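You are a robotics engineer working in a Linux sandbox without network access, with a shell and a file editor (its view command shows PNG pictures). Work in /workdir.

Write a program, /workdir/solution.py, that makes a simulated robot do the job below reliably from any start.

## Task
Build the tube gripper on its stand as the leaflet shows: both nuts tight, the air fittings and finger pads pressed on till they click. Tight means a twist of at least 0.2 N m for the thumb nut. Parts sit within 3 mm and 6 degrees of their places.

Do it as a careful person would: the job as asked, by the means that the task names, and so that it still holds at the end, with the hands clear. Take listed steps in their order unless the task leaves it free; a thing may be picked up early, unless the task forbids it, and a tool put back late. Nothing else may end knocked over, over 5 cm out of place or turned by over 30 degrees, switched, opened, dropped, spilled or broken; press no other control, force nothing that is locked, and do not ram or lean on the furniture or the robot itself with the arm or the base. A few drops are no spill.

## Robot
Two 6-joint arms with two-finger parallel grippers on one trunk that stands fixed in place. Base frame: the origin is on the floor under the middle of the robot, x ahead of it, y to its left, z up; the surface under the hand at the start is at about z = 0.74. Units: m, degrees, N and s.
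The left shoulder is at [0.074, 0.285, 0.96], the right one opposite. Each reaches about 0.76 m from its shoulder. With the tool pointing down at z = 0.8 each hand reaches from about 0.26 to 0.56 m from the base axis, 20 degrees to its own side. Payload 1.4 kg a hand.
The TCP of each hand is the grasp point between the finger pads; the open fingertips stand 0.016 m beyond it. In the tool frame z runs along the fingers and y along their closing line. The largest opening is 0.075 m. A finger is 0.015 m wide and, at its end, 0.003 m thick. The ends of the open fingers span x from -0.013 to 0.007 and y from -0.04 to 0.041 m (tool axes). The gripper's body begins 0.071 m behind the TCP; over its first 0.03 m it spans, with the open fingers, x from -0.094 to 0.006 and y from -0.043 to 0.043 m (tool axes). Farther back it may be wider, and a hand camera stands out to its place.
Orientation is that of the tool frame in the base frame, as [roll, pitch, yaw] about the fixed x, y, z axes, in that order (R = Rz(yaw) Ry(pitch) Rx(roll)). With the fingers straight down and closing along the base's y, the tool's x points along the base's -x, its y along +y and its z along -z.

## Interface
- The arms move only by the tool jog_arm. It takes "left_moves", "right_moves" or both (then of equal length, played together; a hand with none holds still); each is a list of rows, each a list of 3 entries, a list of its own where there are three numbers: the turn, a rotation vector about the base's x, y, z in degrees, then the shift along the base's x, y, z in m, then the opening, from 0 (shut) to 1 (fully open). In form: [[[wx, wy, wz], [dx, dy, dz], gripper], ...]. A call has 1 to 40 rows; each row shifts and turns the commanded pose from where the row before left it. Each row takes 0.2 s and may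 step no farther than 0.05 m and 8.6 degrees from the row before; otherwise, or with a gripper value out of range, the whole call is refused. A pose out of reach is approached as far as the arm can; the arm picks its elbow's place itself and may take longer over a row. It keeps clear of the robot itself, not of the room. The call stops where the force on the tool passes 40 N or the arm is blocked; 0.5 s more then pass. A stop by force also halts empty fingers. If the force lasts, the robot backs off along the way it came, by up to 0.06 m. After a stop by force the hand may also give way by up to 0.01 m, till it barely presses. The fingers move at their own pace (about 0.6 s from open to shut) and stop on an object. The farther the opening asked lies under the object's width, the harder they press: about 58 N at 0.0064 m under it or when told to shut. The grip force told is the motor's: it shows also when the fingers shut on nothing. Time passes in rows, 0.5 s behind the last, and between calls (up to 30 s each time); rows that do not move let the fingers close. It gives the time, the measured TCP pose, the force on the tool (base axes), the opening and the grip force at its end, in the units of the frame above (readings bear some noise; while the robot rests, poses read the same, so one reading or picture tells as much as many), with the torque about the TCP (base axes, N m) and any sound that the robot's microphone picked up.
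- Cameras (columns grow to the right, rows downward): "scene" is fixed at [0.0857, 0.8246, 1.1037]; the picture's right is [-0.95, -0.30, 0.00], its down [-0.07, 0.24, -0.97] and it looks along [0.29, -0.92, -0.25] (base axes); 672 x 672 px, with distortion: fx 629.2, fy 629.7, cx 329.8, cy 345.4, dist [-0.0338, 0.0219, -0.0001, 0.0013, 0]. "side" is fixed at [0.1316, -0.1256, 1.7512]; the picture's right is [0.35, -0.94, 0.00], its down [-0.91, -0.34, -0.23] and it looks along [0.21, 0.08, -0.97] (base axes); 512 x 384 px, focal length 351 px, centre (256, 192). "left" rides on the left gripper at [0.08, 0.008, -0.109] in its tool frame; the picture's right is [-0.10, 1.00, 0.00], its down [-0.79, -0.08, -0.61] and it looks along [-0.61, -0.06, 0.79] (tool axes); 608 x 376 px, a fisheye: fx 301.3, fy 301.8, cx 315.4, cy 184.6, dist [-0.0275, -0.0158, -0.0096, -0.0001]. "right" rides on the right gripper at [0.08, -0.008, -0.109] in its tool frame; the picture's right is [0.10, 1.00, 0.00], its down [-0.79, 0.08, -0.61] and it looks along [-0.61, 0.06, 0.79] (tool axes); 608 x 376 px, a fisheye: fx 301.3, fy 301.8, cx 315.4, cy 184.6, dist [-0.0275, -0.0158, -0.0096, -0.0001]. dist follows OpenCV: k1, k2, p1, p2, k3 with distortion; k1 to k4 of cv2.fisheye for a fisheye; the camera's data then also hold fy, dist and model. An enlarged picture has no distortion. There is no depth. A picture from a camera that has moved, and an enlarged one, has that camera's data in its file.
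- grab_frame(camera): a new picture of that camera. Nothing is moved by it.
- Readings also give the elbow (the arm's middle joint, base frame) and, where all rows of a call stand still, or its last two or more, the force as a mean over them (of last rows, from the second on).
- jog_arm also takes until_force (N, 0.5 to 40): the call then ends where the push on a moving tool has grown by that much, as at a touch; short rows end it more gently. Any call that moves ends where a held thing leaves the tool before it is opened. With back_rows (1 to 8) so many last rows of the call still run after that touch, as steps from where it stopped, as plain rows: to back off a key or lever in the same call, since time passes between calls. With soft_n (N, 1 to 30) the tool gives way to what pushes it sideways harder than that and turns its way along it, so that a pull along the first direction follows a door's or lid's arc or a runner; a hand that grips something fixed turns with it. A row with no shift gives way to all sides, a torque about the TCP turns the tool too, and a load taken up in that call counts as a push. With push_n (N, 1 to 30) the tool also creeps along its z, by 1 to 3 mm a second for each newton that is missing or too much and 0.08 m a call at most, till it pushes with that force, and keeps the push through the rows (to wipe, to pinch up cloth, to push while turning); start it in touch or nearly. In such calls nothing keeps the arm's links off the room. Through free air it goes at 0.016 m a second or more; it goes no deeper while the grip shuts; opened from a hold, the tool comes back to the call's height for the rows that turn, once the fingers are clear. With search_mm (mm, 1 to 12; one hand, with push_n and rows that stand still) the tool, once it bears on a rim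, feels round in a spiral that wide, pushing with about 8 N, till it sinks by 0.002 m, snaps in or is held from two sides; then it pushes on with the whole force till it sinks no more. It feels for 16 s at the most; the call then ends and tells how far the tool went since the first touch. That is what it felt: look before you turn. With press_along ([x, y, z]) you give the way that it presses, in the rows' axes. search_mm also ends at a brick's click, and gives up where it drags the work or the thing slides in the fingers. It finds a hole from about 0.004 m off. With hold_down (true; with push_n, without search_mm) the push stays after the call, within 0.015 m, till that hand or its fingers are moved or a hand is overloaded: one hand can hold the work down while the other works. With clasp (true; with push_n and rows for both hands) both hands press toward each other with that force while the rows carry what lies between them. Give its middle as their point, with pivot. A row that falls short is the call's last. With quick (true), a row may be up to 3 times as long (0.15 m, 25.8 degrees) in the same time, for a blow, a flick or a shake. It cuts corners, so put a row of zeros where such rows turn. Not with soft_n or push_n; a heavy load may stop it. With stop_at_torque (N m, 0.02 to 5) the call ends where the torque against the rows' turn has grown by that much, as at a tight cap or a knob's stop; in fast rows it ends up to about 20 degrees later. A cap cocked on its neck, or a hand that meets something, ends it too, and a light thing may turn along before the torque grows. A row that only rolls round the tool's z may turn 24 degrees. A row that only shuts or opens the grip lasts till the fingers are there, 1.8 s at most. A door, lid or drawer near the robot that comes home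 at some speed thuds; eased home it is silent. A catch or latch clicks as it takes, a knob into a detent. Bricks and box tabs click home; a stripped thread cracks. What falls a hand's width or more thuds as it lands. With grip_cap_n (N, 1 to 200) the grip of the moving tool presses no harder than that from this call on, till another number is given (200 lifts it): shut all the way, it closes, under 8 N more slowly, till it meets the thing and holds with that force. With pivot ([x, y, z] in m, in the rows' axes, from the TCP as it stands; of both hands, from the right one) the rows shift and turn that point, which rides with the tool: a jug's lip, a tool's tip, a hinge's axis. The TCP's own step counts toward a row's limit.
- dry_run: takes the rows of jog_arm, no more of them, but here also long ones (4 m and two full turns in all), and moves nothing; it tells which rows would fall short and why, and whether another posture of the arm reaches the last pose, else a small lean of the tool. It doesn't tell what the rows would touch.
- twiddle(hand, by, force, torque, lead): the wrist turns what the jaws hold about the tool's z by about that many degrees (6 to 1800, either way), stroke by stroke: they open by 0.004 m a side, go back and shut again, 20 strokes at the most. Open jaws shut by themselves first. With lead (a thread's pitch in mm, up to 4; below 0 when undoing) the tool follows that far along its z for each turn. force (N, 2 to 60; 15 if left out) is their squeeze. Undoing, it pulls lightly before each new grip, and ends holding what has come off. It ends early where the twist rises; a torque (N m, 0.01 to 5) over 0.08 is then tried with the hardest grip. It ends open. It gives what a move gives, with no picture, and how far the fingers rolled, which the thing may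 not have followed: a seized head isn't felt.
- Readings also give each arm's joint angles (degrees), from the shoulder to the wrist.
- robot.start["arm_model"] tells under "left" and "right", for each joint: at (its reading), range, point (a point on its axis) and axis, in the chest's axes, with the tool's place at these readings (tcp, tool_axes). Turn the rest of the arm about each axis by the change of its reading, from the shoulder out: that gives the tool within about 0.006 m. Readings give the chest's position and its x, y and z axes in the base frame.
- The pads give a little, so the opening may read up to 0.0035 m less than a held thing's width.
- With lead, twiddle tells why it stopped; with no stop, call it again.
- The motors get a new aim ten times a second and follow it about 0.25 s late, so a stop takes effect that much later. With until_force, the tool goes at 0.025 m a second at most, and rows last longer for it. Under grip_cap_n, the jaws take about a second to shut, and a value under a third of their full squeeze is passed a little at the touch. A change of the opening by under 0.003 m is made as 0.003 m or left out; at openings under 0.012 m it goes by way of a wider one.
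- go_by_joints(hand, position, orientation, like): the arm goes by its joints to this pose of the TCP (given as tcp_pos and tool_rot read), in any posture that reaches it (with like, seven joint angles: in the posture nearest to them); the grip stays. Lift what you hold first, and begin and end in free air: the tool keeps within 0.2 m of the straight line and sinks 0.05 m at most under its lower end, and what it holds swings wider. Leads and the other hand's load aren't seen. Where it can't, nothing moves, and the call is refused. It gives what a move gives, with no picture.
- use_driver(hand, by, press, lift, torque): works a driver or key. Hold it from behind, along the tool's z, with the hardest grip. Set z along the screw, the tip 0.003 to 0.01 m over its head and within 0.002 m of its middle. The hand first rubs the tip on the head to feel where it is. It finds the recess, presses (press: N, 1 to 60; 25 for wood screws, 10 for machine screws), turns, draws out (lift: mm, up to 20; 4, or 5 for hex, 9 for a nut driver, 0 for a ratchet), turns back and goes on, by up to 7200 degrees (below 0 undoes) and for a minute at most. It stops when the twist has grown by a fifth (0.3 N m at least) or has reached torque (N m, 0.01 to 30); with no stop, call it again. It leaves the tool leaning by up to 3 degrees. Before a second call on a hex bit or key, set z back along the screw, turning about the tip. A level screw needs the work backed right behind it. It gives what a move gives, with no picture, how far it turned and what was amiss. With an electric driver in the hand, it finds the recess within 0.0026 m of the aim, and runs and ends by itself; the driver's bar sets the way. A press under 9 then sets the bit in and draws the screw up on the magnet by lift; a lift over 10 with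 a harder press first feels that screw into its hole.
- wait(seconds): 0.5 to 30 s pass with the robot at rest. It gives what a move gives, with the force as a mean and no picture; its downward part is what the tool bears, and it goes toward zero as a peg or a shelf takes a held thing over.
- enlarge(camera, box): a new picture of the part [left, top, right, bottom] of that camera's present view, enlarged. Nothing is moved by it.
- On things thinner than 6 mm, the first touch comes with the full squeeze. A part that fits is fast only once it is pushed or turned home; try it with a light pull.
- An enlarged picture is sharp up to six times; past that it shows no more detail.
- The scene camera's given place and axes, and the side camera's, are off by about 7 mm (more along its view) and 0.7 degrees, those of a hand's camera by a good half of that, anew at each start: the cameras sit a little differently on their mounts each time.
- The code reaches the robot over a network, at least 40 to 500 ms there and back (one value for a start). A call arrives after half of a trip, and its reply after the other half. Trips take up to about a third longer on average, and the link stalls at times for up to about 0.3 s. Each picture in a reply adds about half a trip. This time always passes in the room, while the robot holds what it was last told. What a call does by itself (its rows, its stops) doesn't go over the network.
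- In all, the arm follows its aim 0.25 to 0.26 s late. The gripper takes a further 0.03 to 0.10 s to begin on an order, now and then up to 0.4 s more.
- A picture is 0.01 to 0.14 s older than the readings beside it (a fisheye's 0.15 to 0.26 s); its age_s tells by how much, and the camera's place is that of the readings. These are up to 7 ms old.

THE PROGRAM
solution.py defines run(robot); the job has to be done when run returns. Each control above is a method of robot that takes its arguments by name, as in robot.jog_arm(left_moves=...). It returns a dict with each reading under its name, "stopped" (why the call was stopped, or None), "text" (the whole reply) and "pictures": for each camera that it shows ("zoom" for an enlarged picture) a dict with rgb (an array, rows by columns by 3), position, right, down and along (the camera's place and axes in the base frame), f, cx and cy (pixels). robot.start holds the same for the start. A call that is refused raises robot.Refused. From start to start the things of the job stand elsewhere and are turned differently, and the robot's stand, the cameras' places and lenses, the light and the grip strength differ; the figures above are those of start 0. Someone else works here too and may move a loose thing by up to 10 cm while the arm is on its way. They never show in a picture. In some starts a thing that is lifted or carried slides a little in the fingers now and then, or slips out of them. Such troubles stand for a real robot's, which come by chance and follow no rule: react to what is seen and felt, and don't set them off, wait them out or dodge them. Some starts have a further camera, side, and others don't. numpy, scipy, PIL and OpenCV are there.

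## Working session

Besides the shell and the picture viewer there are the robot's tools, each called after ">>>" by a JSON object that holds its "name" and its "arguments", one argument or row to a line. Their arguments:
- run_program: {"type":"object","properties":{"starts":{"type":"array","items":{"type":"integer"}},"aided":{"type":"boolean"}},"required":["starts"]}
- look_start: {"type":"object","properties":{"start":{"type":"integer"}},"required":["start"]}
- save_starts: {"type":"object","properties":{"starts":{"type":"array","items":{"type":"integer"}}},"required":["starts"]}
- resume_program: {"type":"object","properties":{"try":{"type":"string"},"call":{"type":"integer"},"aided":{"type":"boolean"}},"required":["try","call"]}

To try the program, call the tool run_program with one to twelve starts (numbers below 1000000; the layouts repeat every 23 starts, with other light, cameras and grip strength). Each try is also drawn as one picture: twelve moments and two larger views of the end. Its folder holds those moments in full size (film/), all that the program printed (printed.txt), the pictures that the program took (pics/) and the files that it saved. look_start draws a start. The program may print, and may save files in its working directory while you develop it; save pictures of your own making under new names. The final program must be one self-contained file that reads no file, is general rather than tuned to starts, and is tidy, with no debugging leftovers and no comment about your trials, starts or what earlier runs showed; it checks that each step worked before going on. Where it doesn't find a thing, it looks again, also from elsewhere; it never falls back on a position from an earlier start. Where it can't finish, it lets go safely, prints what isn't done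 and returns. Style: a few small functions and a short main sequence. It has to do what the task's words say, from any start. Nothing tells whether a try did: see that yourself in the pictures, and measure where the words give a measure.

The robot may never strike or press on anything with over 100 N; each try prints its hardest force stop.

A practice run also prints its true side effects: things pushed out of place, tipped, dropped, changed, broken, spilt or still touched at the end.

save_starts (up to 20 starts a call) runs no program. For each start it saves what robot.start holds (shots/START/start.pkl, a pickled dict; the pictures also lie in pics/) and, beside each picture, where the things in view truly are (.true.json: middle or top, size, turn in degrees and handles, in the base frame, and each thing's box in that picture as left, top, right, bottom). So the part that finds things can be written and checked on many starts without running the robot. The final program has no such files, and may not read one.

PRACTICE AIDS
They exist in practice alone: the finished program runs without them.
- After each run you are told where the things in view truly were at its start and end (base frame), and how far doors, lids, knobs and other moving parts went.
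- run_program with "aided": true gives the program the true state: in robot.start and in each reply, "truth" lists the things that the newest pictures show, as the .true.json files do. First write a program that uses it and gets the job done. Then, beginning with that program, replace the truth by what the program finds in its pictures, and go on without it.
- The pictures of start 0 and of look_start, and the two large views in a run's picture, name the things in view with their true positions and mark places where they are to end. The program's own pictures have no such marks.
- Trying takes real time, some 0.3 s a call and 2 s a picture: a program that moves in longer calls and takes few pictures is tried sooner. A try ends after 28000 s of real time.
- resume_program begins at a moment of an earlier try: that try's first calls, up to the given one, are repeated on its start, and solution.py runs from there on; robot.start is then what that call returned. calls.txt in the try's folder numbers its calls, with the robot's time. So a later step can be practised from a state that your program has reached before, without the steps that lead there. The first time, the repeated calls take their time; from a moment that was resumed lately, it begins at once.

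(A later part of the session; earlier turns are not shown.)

```bash
cd /workdir && cat src/f_arm.py src/g_space.py
```

```text
# ---------------------------------------------------------------- the arms

class Arm:
    """One arm: what it reads, what it was last told, what it holds, and the corrections found by calibration."""

    def __init__(self, robot, side):
        self.robot, self.side, self.sign = robot, side, 1 if side == "left" else -1
        self.base = np.array([60, 300 * self.sign, 960])
        self.offset, self.board_colour = np.zeros(6), np.array([130, 120, 95])
        self.load, self.hold, self.opening, self.adrift = None, None, 75, False
        self.read(robot.start)
        self.relax()
        self.aim, picture = self.q, robot.start["pictures"][side]
        axes = Rotation.from_matrix(np.c_[picture["right"], picture["down"], picture["along"]])
        self.mount = inv(self.tool(self.q)) @ pose(axes.as_rotvec(degrees=True), 1000 * np.array(picture["position"]))

    def read(self, reply):
        turn = Rotation.from_euler("xyz", reply[self.side + "_tool_rot"], degrees=True).as_rotvec(degrees=True)
        self.q = joints(self.base, pose(turn, 1000 * np.array(reply[self.side + "_tcp_pos"])))
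        self.width = 1000 * reply[self.side + "_width"]
        if self.load:
            self.load.T = self.tool(self.q) @ self.hold
        return reply

    def relax(self):
        """Makes the pose that the arm has got to the one that it is meant to have."""
        self.goal, self.bias = self.q, np.zeros(6)

    def tool(self, q):
        return frames(self.base, q + self.offset)[-1]

    def reach(self, T):
        return joints(self.base, T) - self.offset

    def strain(self, q, point, force, twist):
        """How far the soft joints give to a force at a point and a twist."""
        chain = np.array(frames(self.base, q + self.offset))
        axes = (chain[:6, :3, :3] @ AXES[..., None])[..., 0]
        return (axes * (np.cross(point - chain[:6, :3, 3], force) + twist)).sum(1) / STIFFNESS

    def command(self, q, force=(0, 0, 0), twist=(0, 0, 0)):
        """What the joints must be told so that at q they carry the load and exert a force and a twist with it."""
        point = self.load.middle(self.tool(q) @ self.hold) if self.load else self.tool(q)[:3, 3]
        force = force + Z * (KINDS[self.load.kind].weight if self.load else 0)
        return np.clip(q + self.bias + self.strain(q, point, force, twist), LOW + [0, 0, 14, 0, 0, 0], HIGH)

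    def take_over(self):
        """After the robot has steered by itself, estimates from the force what the joints were last told."""
        reply = self.read(self.robot.wait(seconds=1))
        force, twist = np.array(reply[self.side + "_ft_force"]), 1000 * np.array(reply[self.side + "_wrist_torque"])
        self.aim, self.adrift = self.q - self.strain(self.q, self.tool(self.q)[:3, 3], force, twist), True
        self.relax()

    def anchor(self):
        """In free air, makes sure again of what the joints are told."""
        reply = self.read(self.robot.wait(seconds=0.5))
        self.aim, self.adrift = self.q, False
        self.read(self.robot.go_by_joints(hand=self.side, position=reply[self.side + "_tcp_pos"],
                                          orientation=reply[self.side + "_tool_rot"], like=reply[self.side + "_joint angles"]))

    def drive(self, *commands, pace=40, **options):
        """Runs through commands: joint angles, at pace mm a row, or an opening. Gives the last reply."""
        path, openings = [self.aim], []
        for command in commands:
            if np.ndim(command) == 0:
                self.opening, command = min(command, 75), path[-1]
            if np.isnan(command).any():
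                raise Trouble(f"a pose is beyond the {self.side} arm's reach")
            poses = frames(self.base, np.linspace(path[-1], command, 11))[-1]
            turn, shift = norm(gap(poses[:-1], poses[1:]).reshape(-1, 2, 3), axis=2).max(0)
            count = 1 + int(10 * max(turn / 8, shift / pace))
            path += list(np.linspace(path[-1], command, count + 1)[1:])
            openings += [self.opening / 75] * count
        poses = frames(self.base, np.array(path))[-1]
        turns = Rotation.from_matrix((poses[1:] @ inv(poses[:-1]))[:, :3, :3]).as_rotvec(degrees=True)
        rows = list(map(list, zip(turns.tolist(), (np.diff(poses[:, :3, 3], axis=0) / 1000).tolist(), openings)))
        for i in range(0, len(rows), 40):
            reply = self.read(self.robot.jog_arm(**{self.side + "_moves": rows[i:i + 40]}, **options))
            if reply["stopped"]:
                self.take_over()
                raise Trouble(f"the {self.side} arm stopped: {reply['stopped']}")
        self.aim = path[-1]
        return reply

    def glide(self, T, pace=20, force=(0, 0, 0)):
        """Moves the tool straight to a pose."""
        start = self.tool(self.goal)
        way = gap(start, T)
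        shares = np.linspace(0, 1, 2 + int(norm(way[3:]) / pace))[1:, None]
        path = self.reach(start @ nudge(shares * way))
        commands = [self.command(q, share * force) for q, share in zip(path, shares)]
        if not np.isnan(path).any():
            self.goal = path[-1]
        return self.drive(*commands, pace=max(pace, 12))

    def settle(self, T, within, tries=5):
        """Moves to a pose in free air and works off what friction and sag leave."""
        self.glide(T)
        for _ in range(tries):
            error = (T - self.tool(self.q))[:3, 3] * [1, 1, 0.6]
            if norm(error) < within:
                break
            self.bias = np.clip(self.bias + 0.8 * (self.goal - self.q), -3, 3)
            self.drive(self.command(self.goal))

    def shoot(self, point, radius):
        """A view of the ball round a point, taken at rest."""
        self.read(self.robot.wait(seconds=0.5))
        seen = place(inv(self.tool(self.q) @ self.mount), point[None])[0]
        u, v = np.clip([315, 185] + 297 * np.radians(angle(seen, Z)) * unit(seen[:2]), 40, [568, 336])
        half = np.clip(297 * np.arctan(radius / norm(seen)), 40, min(150, u, 608 - u))
        box = [int(u - half), int(v - min(half, v, 376 - v)), int(u + half), int(v + min(half, v, 376 - v))]
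        return View(self.robot.enlarge(camera=self.side, box=box)["pictures"]["zoom"], self)


# ---------------------------------------------------------------- free space

def cells(points):
    """The rows and columns of the 2 mm grid that covers the table."""
    return (points[..., 0] * 0.5 + 50.5).astype(int).clip(0, 549), (points[..., 1] * 0.5 + 400.5).astype(int).clip(0, 799)


@functools.cache
def hand_points(width):
    """Points on the hand: closely spaced ones near the fingertips, and coarser ones on the rest."""
    solids = hand(width).solids
    shapes = Shape(solids[:4], step=3.5), Shape(solids[4:], step=9)
    return [np.float32(np.vstack([shape.corners, shape.edges[:, :3], shape.faces[:, :3]])) for shape in shapes]


class Relief:
    """The height of whatever is topmost, all over the table."""

    def __init__(self, things, least=TABLE):
        self.maps = {0: np.full((550, 800), least, np.float32)}
        for thing in things:
            for (corners, _), planes in zip(thing.shape.solids, thing.planes()):
                rows, columns = cells(place(thing.T, corners))
                window = np.s_[rows.min():rows.max() + 1, columns.min():columns.max() + 1]
                ground = 2.0 * np.moveaxis(np.mgrid[window], 0, -1) - [100, 800]
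                slope = planes[:, 2] + 1e-9
                levels = -(ground @ planes[:, :2].T + planes[:, 3]) / slope
                top, bottom = levels[..., slope > 0].min(-1), levels[..., slope < 0].max(-1)
                self.maps[0][window] = np.maximum(self.maps[0][window], np.where(top > bottom, top, 0))

    def height(self, points, margin=0):
        """The greatest height within the margin of each point; the least one for a margin below zero."""
        if margin not in self.maps:
            disc = cv2.getStructuringElement(cv2.MORPH_ELLIPSE, (abs(margin) | 1,) * 2)
            self.maps[margin] = (cv2.dilate if margin > 0 else cv2.erode)(self.maps[0], disc)
        return self.maps[margin][cells(points)]

    def headroom(self, T, points, margin=0):
        """For each pose, how far the points could sink."""
        parts = (place(np.float32(T[i:i + 100]), np.float32(points)) for i in range(0, len(T), 100))
        return np.concatenate([[]] + [(part[..., 2] - self.height(part, margin)).min(1) for part in parts])

    def clears(self, T, width, margin, above=0):
        """For each tool pose, whether the hand keeps that margin sideways and that height above things."""
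        tips, rest = hand_points(round(width))
        free = np.ones(len(T), bool)
        for points, more in ((tips[:32], 0), (rest[::8], 4), (tips, 0), (rest, 4)):
            free[free] = self.headroom(T[free], points, margin + more) > above + more
        return free


def route(arm, relief, goal):
    """Joint poses that lead to the goal, with the arm raised at the shoulder as far as need be."""
    raises = sorted(itertools.product((0, 5, 11, 19, 30), repeat=2), key=sum)
    for margin, (first, last) in itertools.product((16, 8, 2), raises):
        stops = np.array([arm.goal, arm.goal, goal, goal]) - np.outer([0, first, last, 0], np.eye(6)[1])
        path = arm.tool(np.linspace(stops[1], stops[2], 3 + int(abs(stops[2] - stops[1]).max() / 3)))
        if relief.clears(path, max(arm.width, arm.opening), margin, margin).all() and (
                not arm.load or relief.headroom(path @ arm.hold, arm.load.shape.edges[::3, :3], margin).min() > margin):
            return [stop for stop, used in zip(stops[1:], (first, last, True)) if used]
    raise Trouble(f"the {arm.side} arm has no free way")


class Bench:
    """The two arms and the things that are known to be on the table."""

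    def __init__(self, robot):
        self.arms = [Arm(robot, side) for side in ("left", "right")]
        self.things = [Thing("robot", np.eye(4))]
        self.assembly = []

    def all(self, kind):
        return [thing for thing in self.things if thing.kind == kind]

    def one(self, kind):
        return self.all(kind)[0]

    def without(self, *things):
        return [thing for thing in self.things if thing not in things]

    def relief(self, *without):
        """The relief of all that is not in a hand; while the body is not found, it could stand anywhere."""
        return Relief(self.without(*without, *(arm.load for arm in self.arms)), TABLE if self.all("body") else 870)

    def put(self, thing, T):
        """Corrects the pose of a thing, and with it those of all that is built together with it."""
        shift = T @ inv(thing.T)
        for member in self.assembly if thing in self.assembly else [thing]:
            member.T = shift @ member.T

    def travel(self, arm, goal, opening=None):
        """Takes an arm to a joint pose in free air, with the other one out of its way."""
        for other in self.arms:
            rest = np.array([50 * other.sign, -12, 108, 72, 0, 0])
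            if other is not arm and abs(other.goal - rest).max() > 5:
                self.swing(other, rest)
        self.swing(arm, goal, opening)

    def swing(self, arm, goal, opening=None):
        if np.isnan(goal).any():
            raise Trouble(f"a pose is beyond the {arm.side} arm's reach")
        if arm.adrift:
            arm.anchor()
        arm.opening = arm.opening if opening is None else opening
        stops, arm.bias = route(arm, self.relief(), goal), np.zeros(6)
        arm.drive(*map(arm.command, stops), pace=30 if arm.load else 45)
        arm.goal = goal
```

```bash
cd /workdir && cat src/h_look.py src/i_plan.py src/j_hand.py
```

```text
# ---------------------------------------------------------------- looking round

def look(bench, point, radius, distance, azimuth=0, slant=20, arms=None):
    """A view of a point past shut fingers, from as near that azimuth and slant as an arm gets."""
    azimuths, slants, factors = np.mgrid[-100:101:10, 3:76:8, 0.85:1.2:0.15].reshape(3, -1)
    relief, options = bench.relief(), []
    others = planes_of(thing for thing in bench.things if outside(thing.planes(), point) > 8)
    for arm in arms or [arm for arm in bench.arms if not arm.load]:
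        T = downward(heading(point - arm.base) + azimuths, slants - 19)
        eyes = point - (distance * factors)[:, None] * (T[:, :3, :3] @ unit(np.array([-0.33, 0, 0.94])))
        T[:, :3, 3] = eyes - T[:, :3, :3] @ arm.mount[:3, 3]
        q = arm.reach(T)
        cost = (0.5 * abs(azimuths - azimuth) + abs(slants - slant) + 60 * abs(factors - 1)
                + 0.08 * abs(q - arm.goal).sum(1) + 60 * hidden(others, eyes, point))
        fine = np.flatnonzero((leeway(q) > 5) & (T[:, 1, 3] * arm.sign > -160))
        options += [(cost[i], arm, q[i]) for i in fine[relief.clears(T[fine], 0, 16, 20)]]
    if not options:
        raise Trouble("no camera gets a view")
    _, arm, q = min(options, key=lambda option: option[0])
    bench.travel(arm, q, 0)
    return arm.shoot(point, radius)


def fit_mount(bench, arm):
    """Finds how the camera sits on the hand from where it sees the fingertips."""
    bench.travel(arm, arm.reach(at(340, 400 * arm.sign, 985) @ downward(20 * arm.sign)))
    T, cov = np.eye(4), spread(0.3, 3.5)
    for opening in (75, 26):
        arm.drive(opening, opening)
        view = arm.shoot(arm.tool(arm.q)[:3, 3], 62)
        view.camera, view.eye, view.hand = arm.mount, arm.mount[:3, 3], []
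        shape = fingertips(arm.width)
        start = slide(view, shape, T, 10 if opening == 75 else 2)[1]
        fit = refine(view, shape, start, T, cov, (), (12, 8, 5, 3, 2))
        if fit.support > 0.3:
            T, cov = fit.T, fit.cov + spread(0.01, 0.2)
    arm.mount = inv(T) @ arm.mount


def adjust(arms, mounts, sightings, guess):
    """Solves for the joints' offsets, the cameras' mounts and the stand's pose from sightings of the stand."""
    views, seen, covs = zip(*sightings)
    which = np.array([arms.index(view.arm) for view in views])
    bases, q = np.array([view.arm.base for view in views]).T, np.array([view.q for view in views])

    def misfit(x):
        own = x[:24].reshape(2, 12)[which]
        cameras = frames(bases, q + own[:, :6])[-1] @ nudge(own[:, 6:]) @ mounts[which]
        return gap(np.array(seen), inv(cameras) @ guess @ nudge(x[24:]))

    x, prior = np.zeros(30), np.r_[[1.3, 0.7, 0.7, 1.7, 1.3, 3, *[0.3] * 6] * 2, 0.3, 0.3, 5, 20, 20, 1] ** -2
    for round_ in range(5):
        errors = misfit(x)
        J = np.stack([misfit(x + step) - errors for step in np.eye(30) / 1e3], -1) * 1e3
        total, pull = np.diag(prior), -prior * x
        for arm, error, rows, cov in zip(which, errors, J, covs):
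            play = 0.1 * rows[:, 12 * arm:12 * arm + 6]
            weight = inv(cov + play @ play.T)
            weight /= 1 + (round_ > 1) * (error @ weight @ error) / 15
            total, pull = total + rows.T @ weight @ rows, pull - rows.T @ weight @ error
        x += solve(total, pull)
    for arm, mount, own in zip(arms, mounts, x[:24].reshape(2, 12)):
        arm.offset, arm.mount = own[:6], nudge(own[6:]) @ mount
    return guess @ nudge(x[24:])


def spot_stand(views, things):
    """The stand's pose from the view that shows it best."""
    fits = []
    for view in views:
        for _, pixel in sorted(seeds(view, "stand", things), key=lambda seed: -seed[0])[:2]:
            fits += [fit for fit in identify(view, "stand", pixel, BOARD + 3, ()) if plausible("stand", fit)]
    if not fits:
        raise Trouble("the stand is not to be seen")
    T = max(fits, key=lambda fit: fit.merit).T
    return at(*T[:2, 3], BOARD + 31) @ spin(Z, heading(T[:3, 0]))


def calibrate(bench):
    """Calibrates both arms and their cameras on the stand, and finds the board."""
    views = []
    for arm, sides in zip(bench.arms, ((390, 160), (-170, 50))):
        fit_mount(bench, arm)
        views += [look(bench, np.array([460, y, BOARD]), 260, 400, arms=[arm]) for y in sides]
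        arm.board_colour = np.median(views[-1].rgb.reshape(-1, 3), 0)
    stand = Thing("stand", spot_stand(views, []))
    guess, mounts, sightings = stand.T, np.array([arm.mount for arm in bench.arms]), {}
    for arm in bench.arms[::-1]:
        for azimuth, slant, distance in ((80, 20, 300), (50, 45, 280), (0, 50, 330), (-50, 45, 280), (-80, 20, 300)):
            views.append(look(bench, stand.middle(), 135, distance, azimuth, slant, [arm]))
    for reach, view in itertools.product((35, 6), views):
        view.locate()
        if view.shows(place(stand.T, stand.shape.corners)).mean() > 0.5:
            fit = match(view, stand, (), reach, spread(5, 20))
            if fit.support > 0.45:
                sightings[view] = view, inv(view.camera) @ fit.T, fit.cov
                stand.T = adjust(bench.arms, mounts, sightings.values(), guess)
    if min(sum(view.arm is arm for view in sightings) for arm in bench.arms) < 3:
        raise Trouble("the arms could not be calibrated")
    for view in views:
        view.locate()
    around = place(stand.T, ring(1, -31, corners=90) * [270, 200, 1] - 10 * Y)
    for arm in bench.arms:
        rgb = np.vstack([view.sample(view.pixels(around)[None])[0][view.shows(around)] for view in views if view.arm is arm])
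        warmth = rgb[:, 0] / (rgb[:, 2] + 1)
        arm.board_colour = np.median(rgb[warmth > np.percentile(warmth, 40)], 0)
    board = find_board(views[:4], stand.planes())
    bench.things += [Thing("board", board), Thing("neighbours", board), stand]
    bench.assembly.append(stand)


def match(view, thing, others, reach, cov):
    """Fits a thing that should be within reach of where it is thought to be."""
    shape, blockers = thing.shape, blockers_of(view, others, thing.middle(), thing.shape.radius + reach)
    grain = min(2.5, 0.3 + reach / 15)
    turns = (0, -4, 4) if reach > 20 else (0,)
    starts = [slide(view, shape, thing.T @ spin(Z, turn), reach, blockers, grain)[1] for turn in turns] + [thing.T]
    return max((refine(view, shape, T, thing.T, cov, blockers) for T in starts), key=lambda fit: fit.merit)


def seat(bench, thing, view):
    """Moves a loose thing along the line of sight till it rests on what is under it."""
    relief, way = bench.relief(thing), unit(thing.middle() - view.eye)
    above = relief.headroom(thing.T[None], thing.shape.edges[:, :3], -4)[0]
    if abs(above) < 5:
        thing.T = at(*way * above / max(0.6, -way[2])) @ thing.T


def sweep(bench, attempt=0):
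    """Views that cover the board and the table round it."""
    board, shift = bench.one("board").T, 25 * attempt
    spots = [(x + shift, y - shift / 2, 0) for x, ys in zip((-260, -90, 80, 250), itertools.cycle(((-90, 130), (130, -90))))
             for y in ys]
    return [look(bench, point, 135, 330, (0, 50, -50)[attempt % 3]) for point in place(board, np.array(spots))]


def on_table(bench, point):
    x, y, _ = place(inv(bench.one("board").T), point[None])[0]
    return abs(x) < 420 and -195 < y < 270


def candidates(bench, kind, views):
    """Things of a kind that the views may show and that are not known yet, the likeliest first."""
    floor = Relief(bench.all("board"))
    found = [(2, Thing(kind, bench.one("board").T @ at(x, 35))) for x in (135, 180) if kind == "sensor"]
    cues = [(cue, view, pixel, view.points(pixel[None], BOARD + 10)[0])
            for view in views for cue, pixel in seeds(view, kind, bench.things)]
    cues = sorted((cue for cue in cues if on_table(bench, cue[3])), key=lambda cue: -cue[0])
    for _, view, pixel, point in cues[:40 if kind == "dowel" else 8]:
        if not any(score > 0.9 and hidden(thing.planes(), view.points(pixel[None], 700), view.eye, 3)[0]
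                   for score, thing in found):
            fits = identify(view, kind, pixel, min(floor.height(point), BOARD), blockers_of(view, bench.things, point, 40))
            if fits and plausible(kind, fits[0]):
                thing = Thing(kind, fits[0].T)
                found.append((fits[0].support + 0.3 * fits[0].colour - doubt(view, thing, bench.things), thing))
    return [thing for _, thing in sorted(found, key=lambda pair: -pair[0])]


def doubt(view, thing, things):
    """What speaks against a match: that part of it is out of the picture, or that it lies in clutter."""
    corners = place(thing.T, thing.shape.corners)
    hull, zoom = cv2.convexHull(np.int32(view.pixels(corners) / 2)), view.zoom(thing.middle()) / 2
    band = np.zeros(np.array(view.rgb.shape[:2]) // 2, np.uint8)
    cv2.polylines(band, [hull], True, 1, int(18 * zoom))
    cv2.polylines(band, [hull], True, 0, int(5 * zoom))
    cv2.fillConvexPoly(band, hull, 0)
    edges = view.maps(2)[8:, 40:-40, 40:-40].max(0) * free_pixels(view, things) / 255
    return (1 - view.shows(corners).mean()) + (edges * band).sum() / (band.sum() + 1)


def inspect(bench, thing):
    """Looks closely at a supposed thing and works out how it lies. Tells whether it is there."""
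    shape, others = thing.shape, bench.without(thing)
    view = look(bench, thing.middle(), shape.radius + 20, 175 + 1.3 * shape.radius, 0, 30)
    blockers = blockers_of(view, others, thing.middle(), shape.radius + 20)
    point = place(thing.T, telling(thing.kind)[None])
    floor = min(Relief(bench.all("board")).height(thing.middle()), BOARD)
    fits = identify(view, thing.kind, view.pixels(point)[0], floor, blockers)
    fit = max(fits + [match(view, thing, others, 12, spread(6, 5))], key=lambda fit: fit.merit)
    if not plausible(thing.kind, fit):
        return False
    thing.T = fit.T
    seat(bench, thing, view)
    return doubt(view, thing, others) < 0.4


def find(bench, kind, count, views):
    """Adds things of a kind till that many are known. Gives the last views, of which it takes more if need be."""
    for attempt in range(1, 5):
        refuted = []
        for thing in candidates(bench, kind, views):
            point = thing.middle()
            taken = outside(planes_of(other for other in bench.things if other.kind in KINDS), point) < 2
            if len(bench.all(kind)) < count and not taken and all(norm(point - old) > 12 for old in refuted):
                refuted.append(point)
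                if inspect(bench, thing) and all(norm(thing.middle() - other.middle()) > 7 for other in bench.things):
                    bench.things.append(thing)
        if len(bench.all(kind)) >= count:
            return views
        views = sweep(bench, attempt)
    raise Trouble(f"no {kind} is to be seen")


def survey(bench):
    views = sweep(bench)
    for kind in list(KINDS)[1:]:
        views = find(bench, kind, 1 if kind in ("body", "spacer") or "fitting" in kind else 2, views)


# ---------------------------------------------------------------- choosing grips

# Where a part may be gripped: the closing line's turn from the part's y, the width there, the point, and a cost.
HOLDS = {
    "dowel": ((0, 8, (0, 0, 25), 0), (0, 8, (0, 0, 20), 0.5)),
    "spacer": [(0, 44, (x, 0, 6), abs(x) / 20) for x in (0, -25, 25)],
    "body": ((90, 42, (0, 0, 100), 0), (90, 42, (0, 0, 87), 0.3), (0, 29.6, (0, 0, 59), 1.5)),
    "nut": ((0, 25.5, (0, 0, 10.5), 0),),
    "sensor": ((0, 8, (0, 0, 37), 0), (90, 10, (0, 0, 37), 0)),
    "red fitting": ((0, 13.3, (0, 0, 29), 0),),
    "blue fitting": ((0, 13.3, (0, 0, 29), 0),),
    "finger": ((0, 20, (0, 0, 24), 0), (90, 16, (0, 0, 24), 0)),
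    "pad": ((0, 20, (0, 0, 11), 0), (90, 16, (0, 0, 11), 0)),
}
TOUCHES = ((0, 8, 0), (0, 12, 0.5), (3.5, 13, 1.5), (-4, 13, 1.5))  # x and z on the finger's face, and a cost
ROOMS = ((16, 6, 0), (11, 2, 2), (6, 0, 6))  # opening beyond the width, margin round the hand, and a cost
REGRIP, RISE = 6, 45
Move = collections.namedtuple("Move", "arm grip width opening T release final")


@functools.cache
def grips(kind):
    """The tool's poses in the part's frame, by grip and by the part's symmetry, with each grip's width and cost."""
    spins, rows = KINDS[kind].spins, []
    for (turn, width, point, cost), (x, z, more), lean, flip in itertools.product(
            HOLDS[kind], TOUCHES, range(-180, 180, 15), (0, 180) if spins == 1 else (0,)):
        G = at(*point) @ spin(Z, turn + flip) @ spin(Y, 180 - lean) @ at(-x, 0, -z)
        points = place(G, np.vstack(hand_points(round(width + 2)))[::2])
        if outside(SHAPES[kind].planes, points).min() > 0 and (kind != "body" or x == 0):
            rows.append((spin(Z, np.arange(spins) * 360 / spins) @ G, width, cost + more))
    return [np.array(column) for column in zip(*rows)]


def rate(arm, relief, kind, poses, leaning, rise=RISE):
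    """For each pose of a part and each grip: the cost, the best of the alike grips, and the opening."""
    G, widths, costs = grips(kind)
    slope, down = np.einsum("nj,kvja->ankv", poses[:, 2, :3], G[..., :3, 1:3])
    n, k, v = np.nonzero((down < -0.2) & (abs(slope) < 0.7))
    T = poses[n] @ G[k, v]
    room = np.minimum(leeway(arm.reach(T)), leeway(arm.reach(at(z=rise) @ T)))
    cost = costs[k] + (angle(T[:, :3, 2], -Z) / leaning) ** 2 + (18 - room).clip(0) / 5 + 8 * slope[n, k, v] ** 2
    table, openings = np.full(down.shape, np.inf), np.zeros(down.shape)
    for width, (more, margin, dearer) in itertools.product(np.unique(widths), ROOMS):
        i = np.flatnonzero((widths[k] == width) & (room > 3) & np.isinf(table[n, k, v]))
        i = i[relief.clears(T[i], width + more, margin)]
        table[n[i], k[i], v[i]], openings[n[i], k[i], v[i]] = cost[i] + dearer, width + more
    best = table.argmin(2)[..., None]
    return table.min(2), best[..., 0], np.take_along_axis(openings, best, 2)[..., 0]


def resting_places(bench, relief, thing):
    """Poses in which a thing could be put down: flat, clear of others and handy for the arms."""
    shape, board = thing.shape, bench.one("board").T
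    spots = place(board, np.mgrid[-400:301:10, -140:141:10, 0:1].reshape(3, -1).T)
    spots, chosen = spots[spots[:, 0] > 265], set()
    for margin in (int(shape.radius) + 28, int(0.5 * shape.radius) + 12):
        flat = spots[relief.height(spots, margin) - relief.height(spots, -margin) < 1]
        for handy in ((400, 300), (400, -300), (330, 0), (400, 130), (400, -130)):
            chosen |= {tuple(spot) for spot in flat[np.argsort(norm(flat[:, :2] - handy, axis=1))[:1]]}
        if len(chosen) > 2 and shape.radius < 50:
            break
    spots = np.array(sorted(chosen)).reshape(-1, 3)
    spots[:, 2] = relief.height(spots)
    turns = rests(thing.kind)
    turns = turns[(abs(turns[:, 2, :3]).max(1) > 0.999) & (heading(turns[:, :3, 0] + turns[:, :3, 2]).round() % 2 == 0)]
    poses = (at(*spots.T)[:, None] @ turns).reshape(-1, 4, 4)
    low = place(poses, shape.edges[::4, :3])
    return poses[(relief.height(low, 8).max(1) - relief.height(low, -4).min(1)) < 1]


def plan(bench, thing, goals, rise, leaning=30):
    """The next move for a thing: to one of the goals, or to a resting place from where another grip gets it there."""
    relief, (G, widths, _) = bench.relief(thing), grips(thing.kind)

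    def both(poses, *details):
        return [np.hstack(tables) for tables in zip(*(rate(arm, relief, thing.kind, poses, *details) for arm in bench.arms))]

    here, poses = both(thing.T[None], 50), np.array(goals)
    there = both(poses, leaning, rise)
    total = here[0] + there[0]
    if not total.min() < there[0].min() + REGRIP + 3:
        stages = resting_places(bench, relief, thing)
        if len(stages):
            between, onward = both(stages, 50), there[0].min(0)
            for _ in range(2):
                via = between[0] + REGRIP + (between[0] + onward).min(1, keepdims=True)
                onward = np.minimum(onward, via.min(0))
            total, poses = np.vstack([total, here[0] + via]), np.vstack([poses, stages])
            there = [np.vstack(pair) for pair in zip(there, between)]
    if np.isinf(total.min()):
        raise Trouble(f"no grip gets the {thing.kind} to its place")
    n, column = np.unravel_index(total.argmin(), total.shape)
    k = column % len(G)
    grip = G[k, here[1][0, column]]
    return Move(bench.arms[column // len(G)], grip, widths[k], here[2][0, column],
                poses[n] @ G[k, there[1][n, column]] @ inv(grip), there[2][n, column], n < len(goals))


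# ---------------------------------------------------------------- picking and placing

def observe(bench, arm, thing, reach=8):
    """Corrects a thing's pose from where the arm is."""
    view = arm.shoot(thing.middle(), 0.85 * thing.shape.radius + reach + 4)
    built = thing in bench.assembly
    fit = match(view, thing, bench.without(thing), reach, spread([0.4, 0.4, 1], [3, 3, 2]) if built else spread(3, 4))
    if fit.support < 0.85 * KINDS[thing.kind].support or fit.colour < 0.3:
        raise Trouble(f"the {thing.kind} is not where it was")
    bench.put(thing, fit.T)
    if not built:
        seat(bench, thing, view)


def feel_hold(bench, arm):
    """Corrects how the load sits between the fingers."""
    thing = arm.load
    view = arm.shoot(thing.middle(), thing.shape.radius + 5)
    about_tool = gap(arm.hold, at(z=10) @ nudge(np.eye(6) / 1e3) @ at(z=-10) @ arm.hold) * 1e3
    cov = about_tool.T @ spread([1.5, 5, 1.5], [2.5, 0.5, 2.5]) @ about_tool
    fit = match(view, thing, (), 6, cov)
    if fit.support < 0.3:
        raise Trouble(f"the {thing.kind} does not sit in the hand as it should")
    arm.hold, thing.T = inv(view.tool) @ fit.T, fit.T


def hover(arm, T, rise):
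    """The joint pose that far above a tool pose, or as high as the arm gets."""
    q = arm.reach(at(z=np.linspace(rise, min(rise, RISE), 5)) @ T)
    return q[np.argmax(leeway(q) > 2)]


def pick(bench, thing, move):
    arm = move.arm
    rise = max(RISE, place(thing.T, thing.shape.corners)[:, 2].max() + 35 - (thing.T @ move.grip)[2, 3])
    bench.travel(arm, hover(arm, thing.T @ move.grip, rise), move.opening)
    observe(bench, arm, thing)
    T = thing.T @ move.grip
    arm.settle(at(z=min(rise, RISE) - 15) @ T, 1.5)
    arm.settle(T, 1, 3)
    if norm((arm.tool(arm.q) - T)[:3, 3]) > 3.5:
        raise Trouble(f"the fingers do not get down beside the {thing.kind}")
    arm.drive(0)
    if abs(arm.width + 1.6 - move.width) > 2.5:
        raise Trouble(f"the fingers missed the {thing.kind}")
    arm.load, arm.hold = thing, inv(arm.tool(arm.q)) @ thing.T
    arm.hold[1, 3] = inv(move.grip)[1, 3]
    arm.glide(arm.tool(hover(arm, T, rise)))
    feel_hold(bench, arm)


def release(arm, opening):
    """Lets go where the tool is, and rises."""
    arm.load = None
    arm.relax()
    arm.drive(arm.q, arm.q, opening)
    arm.glide(arm.tool(hover(arm, arm.tool(arm.q), RISE)))


def put_down(bench, move):
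    arm = move.arm
    T = move.T @ inv(arm.hold)
    bench.travel(arm, hover(arm, T, RISE))
    arm.settle(at(z=6) @ T, 2)
    arm.glide(at(z=-2) @ T, 4, -1.5 * Z)
    release(arm, move.release)


def fetch(bench, thing, goals, rise, leaning=30):
    """Gets a thing into a grip that suits one of the goals, putting it down on the way if need be."""
    for _ in range(5):
        move = plan(bench, thing, goals, rise, leaning)
        pick(bench, thing, move)
        if move.final:
            return move
        put_down(bench, move)
    raise Trouble(f"the {thing.kind} does not come into a suitable grip")
```

```bash
cd /workdir && cat dev/devlog.py dev/mh.py dev/m3.py dev/p1.py; cat build.sh
```

```text
# ======== DEV
import pickle,time,os,sys,traceback,zlib
np.set_printoptions(suppress=True,precision=2,linewidth=190)
NAME={'gripper stand':'stand','dowel pin':'dowel','spacer plate':'spacer','gripper body':'body','thumb nut':'nut','jaw sensor':'sensor','red air fitting':'red fitting','blue air fitting':'blue fitting','gripper finger':'finger','finger pad':'pad'}
class Log:
    def __init__(s,robot): s.r=robot; s.start=robot.start; s.n=0; s.t=0; s.Refused=robot.Refused; s.f=open('log.pkl','wb'); s.truth={}; s.note('start',{},robot.start)
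    def note(s,n,k,r):
        s.t=r.get('time',s.t); s.last=r
        for t in r.get('truth',[]):
            if 'size' in t: s.truth[t['name'],tuple(t['centre'])]=t
        pickle.dump((n,k,{a:b for a,b in r.items() if a!='pictures'}),s.f); s.f.flush()
    def __getattr__(s,n):
        if n.startswith('__'): raise AttributeError(n)
        def f(**k):
            r=getattr(s.r,n)(**k); s.n+=1; s.note(n,k,r)
            for l in r.get('text','').split('\n'):
                if n!='enlarge' and l and not l.startswith(('time','left','right','chest','truth')): P('   >',l[:200])
            return r
        return f
R=None
def P(*a): print(f'[{R.n} {R.t:.0f}s c{time.process_time():.0f}]',*a,flush=True)
def state(b):
    return dict(arms=[{k:(b.things.index(v) if k=='load' and v else v) for k,v in a.__dict__.items() if k!='robot'} for a in b.arms],things=[dict(t.__dict__) for t in b.things],assembly=[b.things.index(t) for t in b.assembly])
def restore(b,S):
    b.things=[]
    for d in S['things']: t=Thing(d['kind'],d['T']); t.__dict__.update(d); b.things.append(t)
    b.assembly=[b.things[i] for i in S['assembly']]
    for a,d in zip(b.arms,S['arms']):
        a.adrift=False; a.__dict__.update(d); a.load=b.things[a.load] if a.load else None
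def check(b,name):
    os.makedirs('ck',exist_ok=True); pickle.dump(state(b),open(f'ck/{R.n+BASE}.pkl','wb')); P('CHECK',name,R.n+BASE)
BASE=0
_shoot=Arm.shoot
NV=[0]
def shoot(self,point,radius):
    v=_shoot(self,point,radius); NV[0]+=1; v.id=NV[0]; os.makedirs('v',exist_ok=True); p=R.last['pictures']['zoom']
    cv2.imwrite(f'v/{v.id}.png',p['rgb'][:,:,::-1]); pickle.dump(dict(pic={k:x for k,x in p.items() if k!='rgb'},side=self.side,q=self.q,width=self.width,n=R.n,point=point,radius=radius,state=state(BENCH[0])),open(f'v/{v.id}.pkl','wb')); return v
Arm.shoot=shoot
BENCH=[None]
def snap(view,things,name,others=()):
    im=np.uint8(view.rgb.clip(0,255)).copy()
    for t,col in zip(things,[(0,255,0),(255,0,255),(0,255,255)]*9):
        for x,y in outline(view,t.shape,t.T,planes_of(o for o in list(things)+list(others) if o is not t))[1].round().astype(int): im[y,x]=col
    os.makedirs('s',exist_ok=True); cv2.imwrite(f's/{view.id:03d}_{name.replace(" ","")}.jpg',im[:,:,::-1],[1,92])
_inspect=inspect
_look=look
def look(*a,**k): LAST[0]=_look(*a,**k); return LAST[0]
LAST=[None]
def inspect(b,t):
    p=t.middle(); ok=_inspect(b,t); f=match(LAST[0],t,b.without(t),2,spread(2,1)); snap(LAST[0],[t],t.kind+('' if ok else '_NO'))
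    P('inspect',t.kind,ok,'v',LAST[0].id,t.middle().round(1),'moved',norm(t.middle()-p).round(1),'tilt',angle(t.T[:3,2],Z).round(),'sup %.2f col %.2f doubt %.2f'%(f.support,f.colour,doubt(LAST[0],t,b.without(t)))); return ok
def begin(robot,resume=None):
    global R,BASE
    R=Log(robot)
    if resume: R.start=pickle.load(open('/workdir/shots/0/start.pkl','rb'))
    b=Bench(R); BENCH[0]=b
    if resume:
        BASE=int(resume.split('/')[-1][:-4]); restore(b,pickle.load(open(resume,'rb')))
    return b
_match=match
def match(view,thing,others,reach,cov):
    f=_match(view,thing,others,reach,cov); LASTFIT[:]=[view,f]; return f
LASTFIT=[]
def wrapfit(name):
    g=globals()[name]
    def h(b,arm,*a,**k):
        t=a[0] if a else arm.load; T0=t.T if a else arm.hold
        try: return g(b,arm,*a,**k)
        finally:
            v,f=LASTFIT; snap(v,[Thing(t.kind,f.T)],name[:3]+'_'+t.kind,b.without(t) if a else ()); T1=t.T if a else arm.hold
            P(' ',name,t.kind,'v',v.id,'sup %.2f col %.2f'%(f.support,f.colour),'turn',gap(T0,T1)[:3].round(1),'shift',(t.middle(T1)-t.middle(T0)).round(1),'sd',np.sqrt(np.diag(f.cov)).round(2))
    globals()[name]=h
wrapfit('observe'); wrapfit('feel_hold')
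_plan=plan
def plan(b,t,*a,**k):
    m=_plan(b,t,*a,**k); P('plan',t.kind,m.arm.side,'w',m.width,'open',m.opening,m.release,'tilt',angle((t.T@m.grip)[:3,2],-Z).round(),angle((m.T@m.grip)[:3,2],-Z).round(),'q',m.arm.reach(t.T@m.grip).round(),m.arm.reach(m.T@m.grip).round(),'final' if m.final else ('stage',m.T[:3,3].round(),angle(m.T[:3,2],Z).round())); return m

_anchor=Arm.anchor
def anchor(a):
    e=a.aim-a.q; _anchor(a); P('anchor before',e,'after',a.aim-a.q)
Arm.anchor=anchor
def report(arm,tag,target):
    d=gap(target,arm.load.T); P('   ',tag,'part-goal turn',d[:3].round(1),'shift',d[3:].round(1),'F',R.last.get(arm.side+'_ft_force'),'w',round(arm.width,1))
def approach(b,move,host,travel):
    arm=move.arm; seat_=inv(host.T)@move.T; at_=lambda h:host.T@seat_@at(z=h)@inv(arm.hold)
    b.travel(arm,hover(arm,at_(travel),20)); observe(b,arm,host)
    arm.settle(at_(travel+7),1.5); feel_hold(b,arm); observe(b,arm,host,3)
    arm.settle(at_(travel+3),.5); report(arm,'above',host.T@seat_); return at_,host.T@seat_
def search(arm,push,mm=4):
    r=arm.read(arm.robot.jog_arm(**{arm.side+'_moves':[[[0,0,0],[0,0,0],0]]*2},push_n=push,search_mm=mm,press_along=[0,0,-1])); P('search',r['stopped']); arm.take_over(); P('aim-q',arm.aim-arm.q); arm.drive(arm.command(arm.q)); P('F after',R.wait(seconds=1)[arm.side+'_ft_force'])

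def upright(m):
    if m.T[2,2]<0:
        f=FLIP[m.arm.load.kind]; m=m._replace(T=m.T@f); m.arm.hold=m.arm.hold@f; m.arm.load.T=m.arm.load.T@f
    return m
FLIP={'dowel':at(z=32)@spin(Y,180),'finger':at(z=34)@spin(Y,180),'spacer':at(z=12.3)@spin(Y,180)}
def get(b,t,g,rise,lean=30): return upright(fetch(b,t,[g]+([g@FLIP[t.kind]] if t.kind in FLIP else []),rise,lean))
def done(b,arm,m,goal):
    t=arm.load; release(arm,m.release); t.T=goal; v=arm.shoot(t.middle(),t.shape.radius+10); f=match(v,t,b.without(t),5,spread(1,[1.5,1.5,3])); snap(v,[Thing(t.kind,f.T)],'done_'+t.kind,b.without(t))
    P('done',t.kind,'v',v.id,'sup %.2f'%f.support,gap(goal,f.T).round(1)); b.assembly.append(t); check(b,t.kind)
def run(robot):
    b=begin(robot,'/workdir/runs/017_start0/ck/162.pkl')
    try:
        stand=b.one('stand'); d0,t=b.all('dowel'); d0.T=stand.T@at(-36,10.8,-12); t.T=at(235,-129,750)
        m=get(b,t,stand.T@at(36,10.8,-12),40); arm=m.arm; at_,goal=approach(b,m,stand,12)
        arm.settle(at(2,2,0)@at_(14),.5); report(arm,'offset',goal); search(arm,8); report(arm,'searched',goal); done(b,arm,m,goal)
        for kind,z,tr in(('spacer',0,33.5),('body',12,21.5)):
            t=b.one(kind); m=get(b,t,stand.T@at(z=z),tr+25); arm=m.arm; P('bias',arm.bias,'aim-q',arm.aim-arm.q,'F',R.wait(seconds=.5)[arm.side+'_ft_force']); at_,goal=approach(b,m,stand,tr); P('bias',arm.bias); check(b,'above')
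            for h,F in((tr-2,0),(tr-5,1),(tr-9,2),(6,2),(0,3),(0,6)):
                arm.glide(at_(h),4,-F*Z); report(arm,(h,F),goal)
                if F>1 and gap(goal,t.T)[5]>h+5: search(arm,8); report(arm,'searched',goal)
            done(b,arm,m,goal)
    except Trouble as e: P('TROUBLE',e)
import sys,time; src=''.join(open(f'/workdir/src/{f}').read() for f in sorted(__import__('os').listdir('/workdir/src')) if f.endswith('.py')); exec(compile(src,'lib','exec'))
np.set_printoptions(suppress=True,precision=2,linewidth=190)
import pickle
class FR:
    def __init__(s,n=0): s.start=pickle.load(open(f'/workdir/shots/{n}/start.pkl','rb'))
def restore(b,S):
    b.things=[]
    for d in S['things']: t=Thing(d['kind'],d['T']); t.__dict__.update(d); b.things.append(t)
    b.assembly=[b.things[i] for i in S['assembly']]
    for a,d in zip(b.arms,S['arms']):
        a.__dict__.update(d); a.load=b.things[a.load] if a.load else None
    return b
def loadview(run,i,b=None):
    d=pickle.load(open(f'/workdir/runs/{run}/v/{i}.pkl','rb')); b=b or restore(Bench(FR()),d['state']); a=[a for a in b.arms if a.side==d['side']][0]; a.q,a.width=d['q'],d['width']
    raw=cv2.imread(f'/workdir/runs/{run}/v/{i}.png')[:,:,::-1]; v=View({**d['pic'],'rgb':raw},a); v.raw=np.ascontiguousarray(raw); v.id=i; v.d=d; return v,b
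if __name__=='__main__':
    v,b=loadview('016_start0',40); stand=b.one('stand'); print([len(p) for p in hand_points(30)])
    for k,rel in(('spacer',at()),('body',at(z=12)),('red fitting',at(-16,-40,48)),('pad',at(18,0,122)),('nut',at(62,0,19))):
        t0=time.time(); G=grips(k)[0]; t1=time.time(); t=b.all(k)[-1]; m=plan(b,t,[stand.T@rel],45)
        print(k,G.shape,round(t1-t0,1),round(time.time()-t1,1),m.arm.side,'w',m.width,'open',m.opening,m.release,'tilt',angle((t.T@m.grip)[:3,2],-Z).round(),angle((m.T@m.grip)[:3,2],-Z).round(),'q',m.arm.reach(t.T@m.grip).round(),m.arm.reach(m.T@m.grip).round(),m.final,m.T[:3,3])
#!/bin/bash
cd /workdir; cat src/*.py "$@" > solution.py; python -c "compile(open('solution.py').read(),'s','exec')"
```

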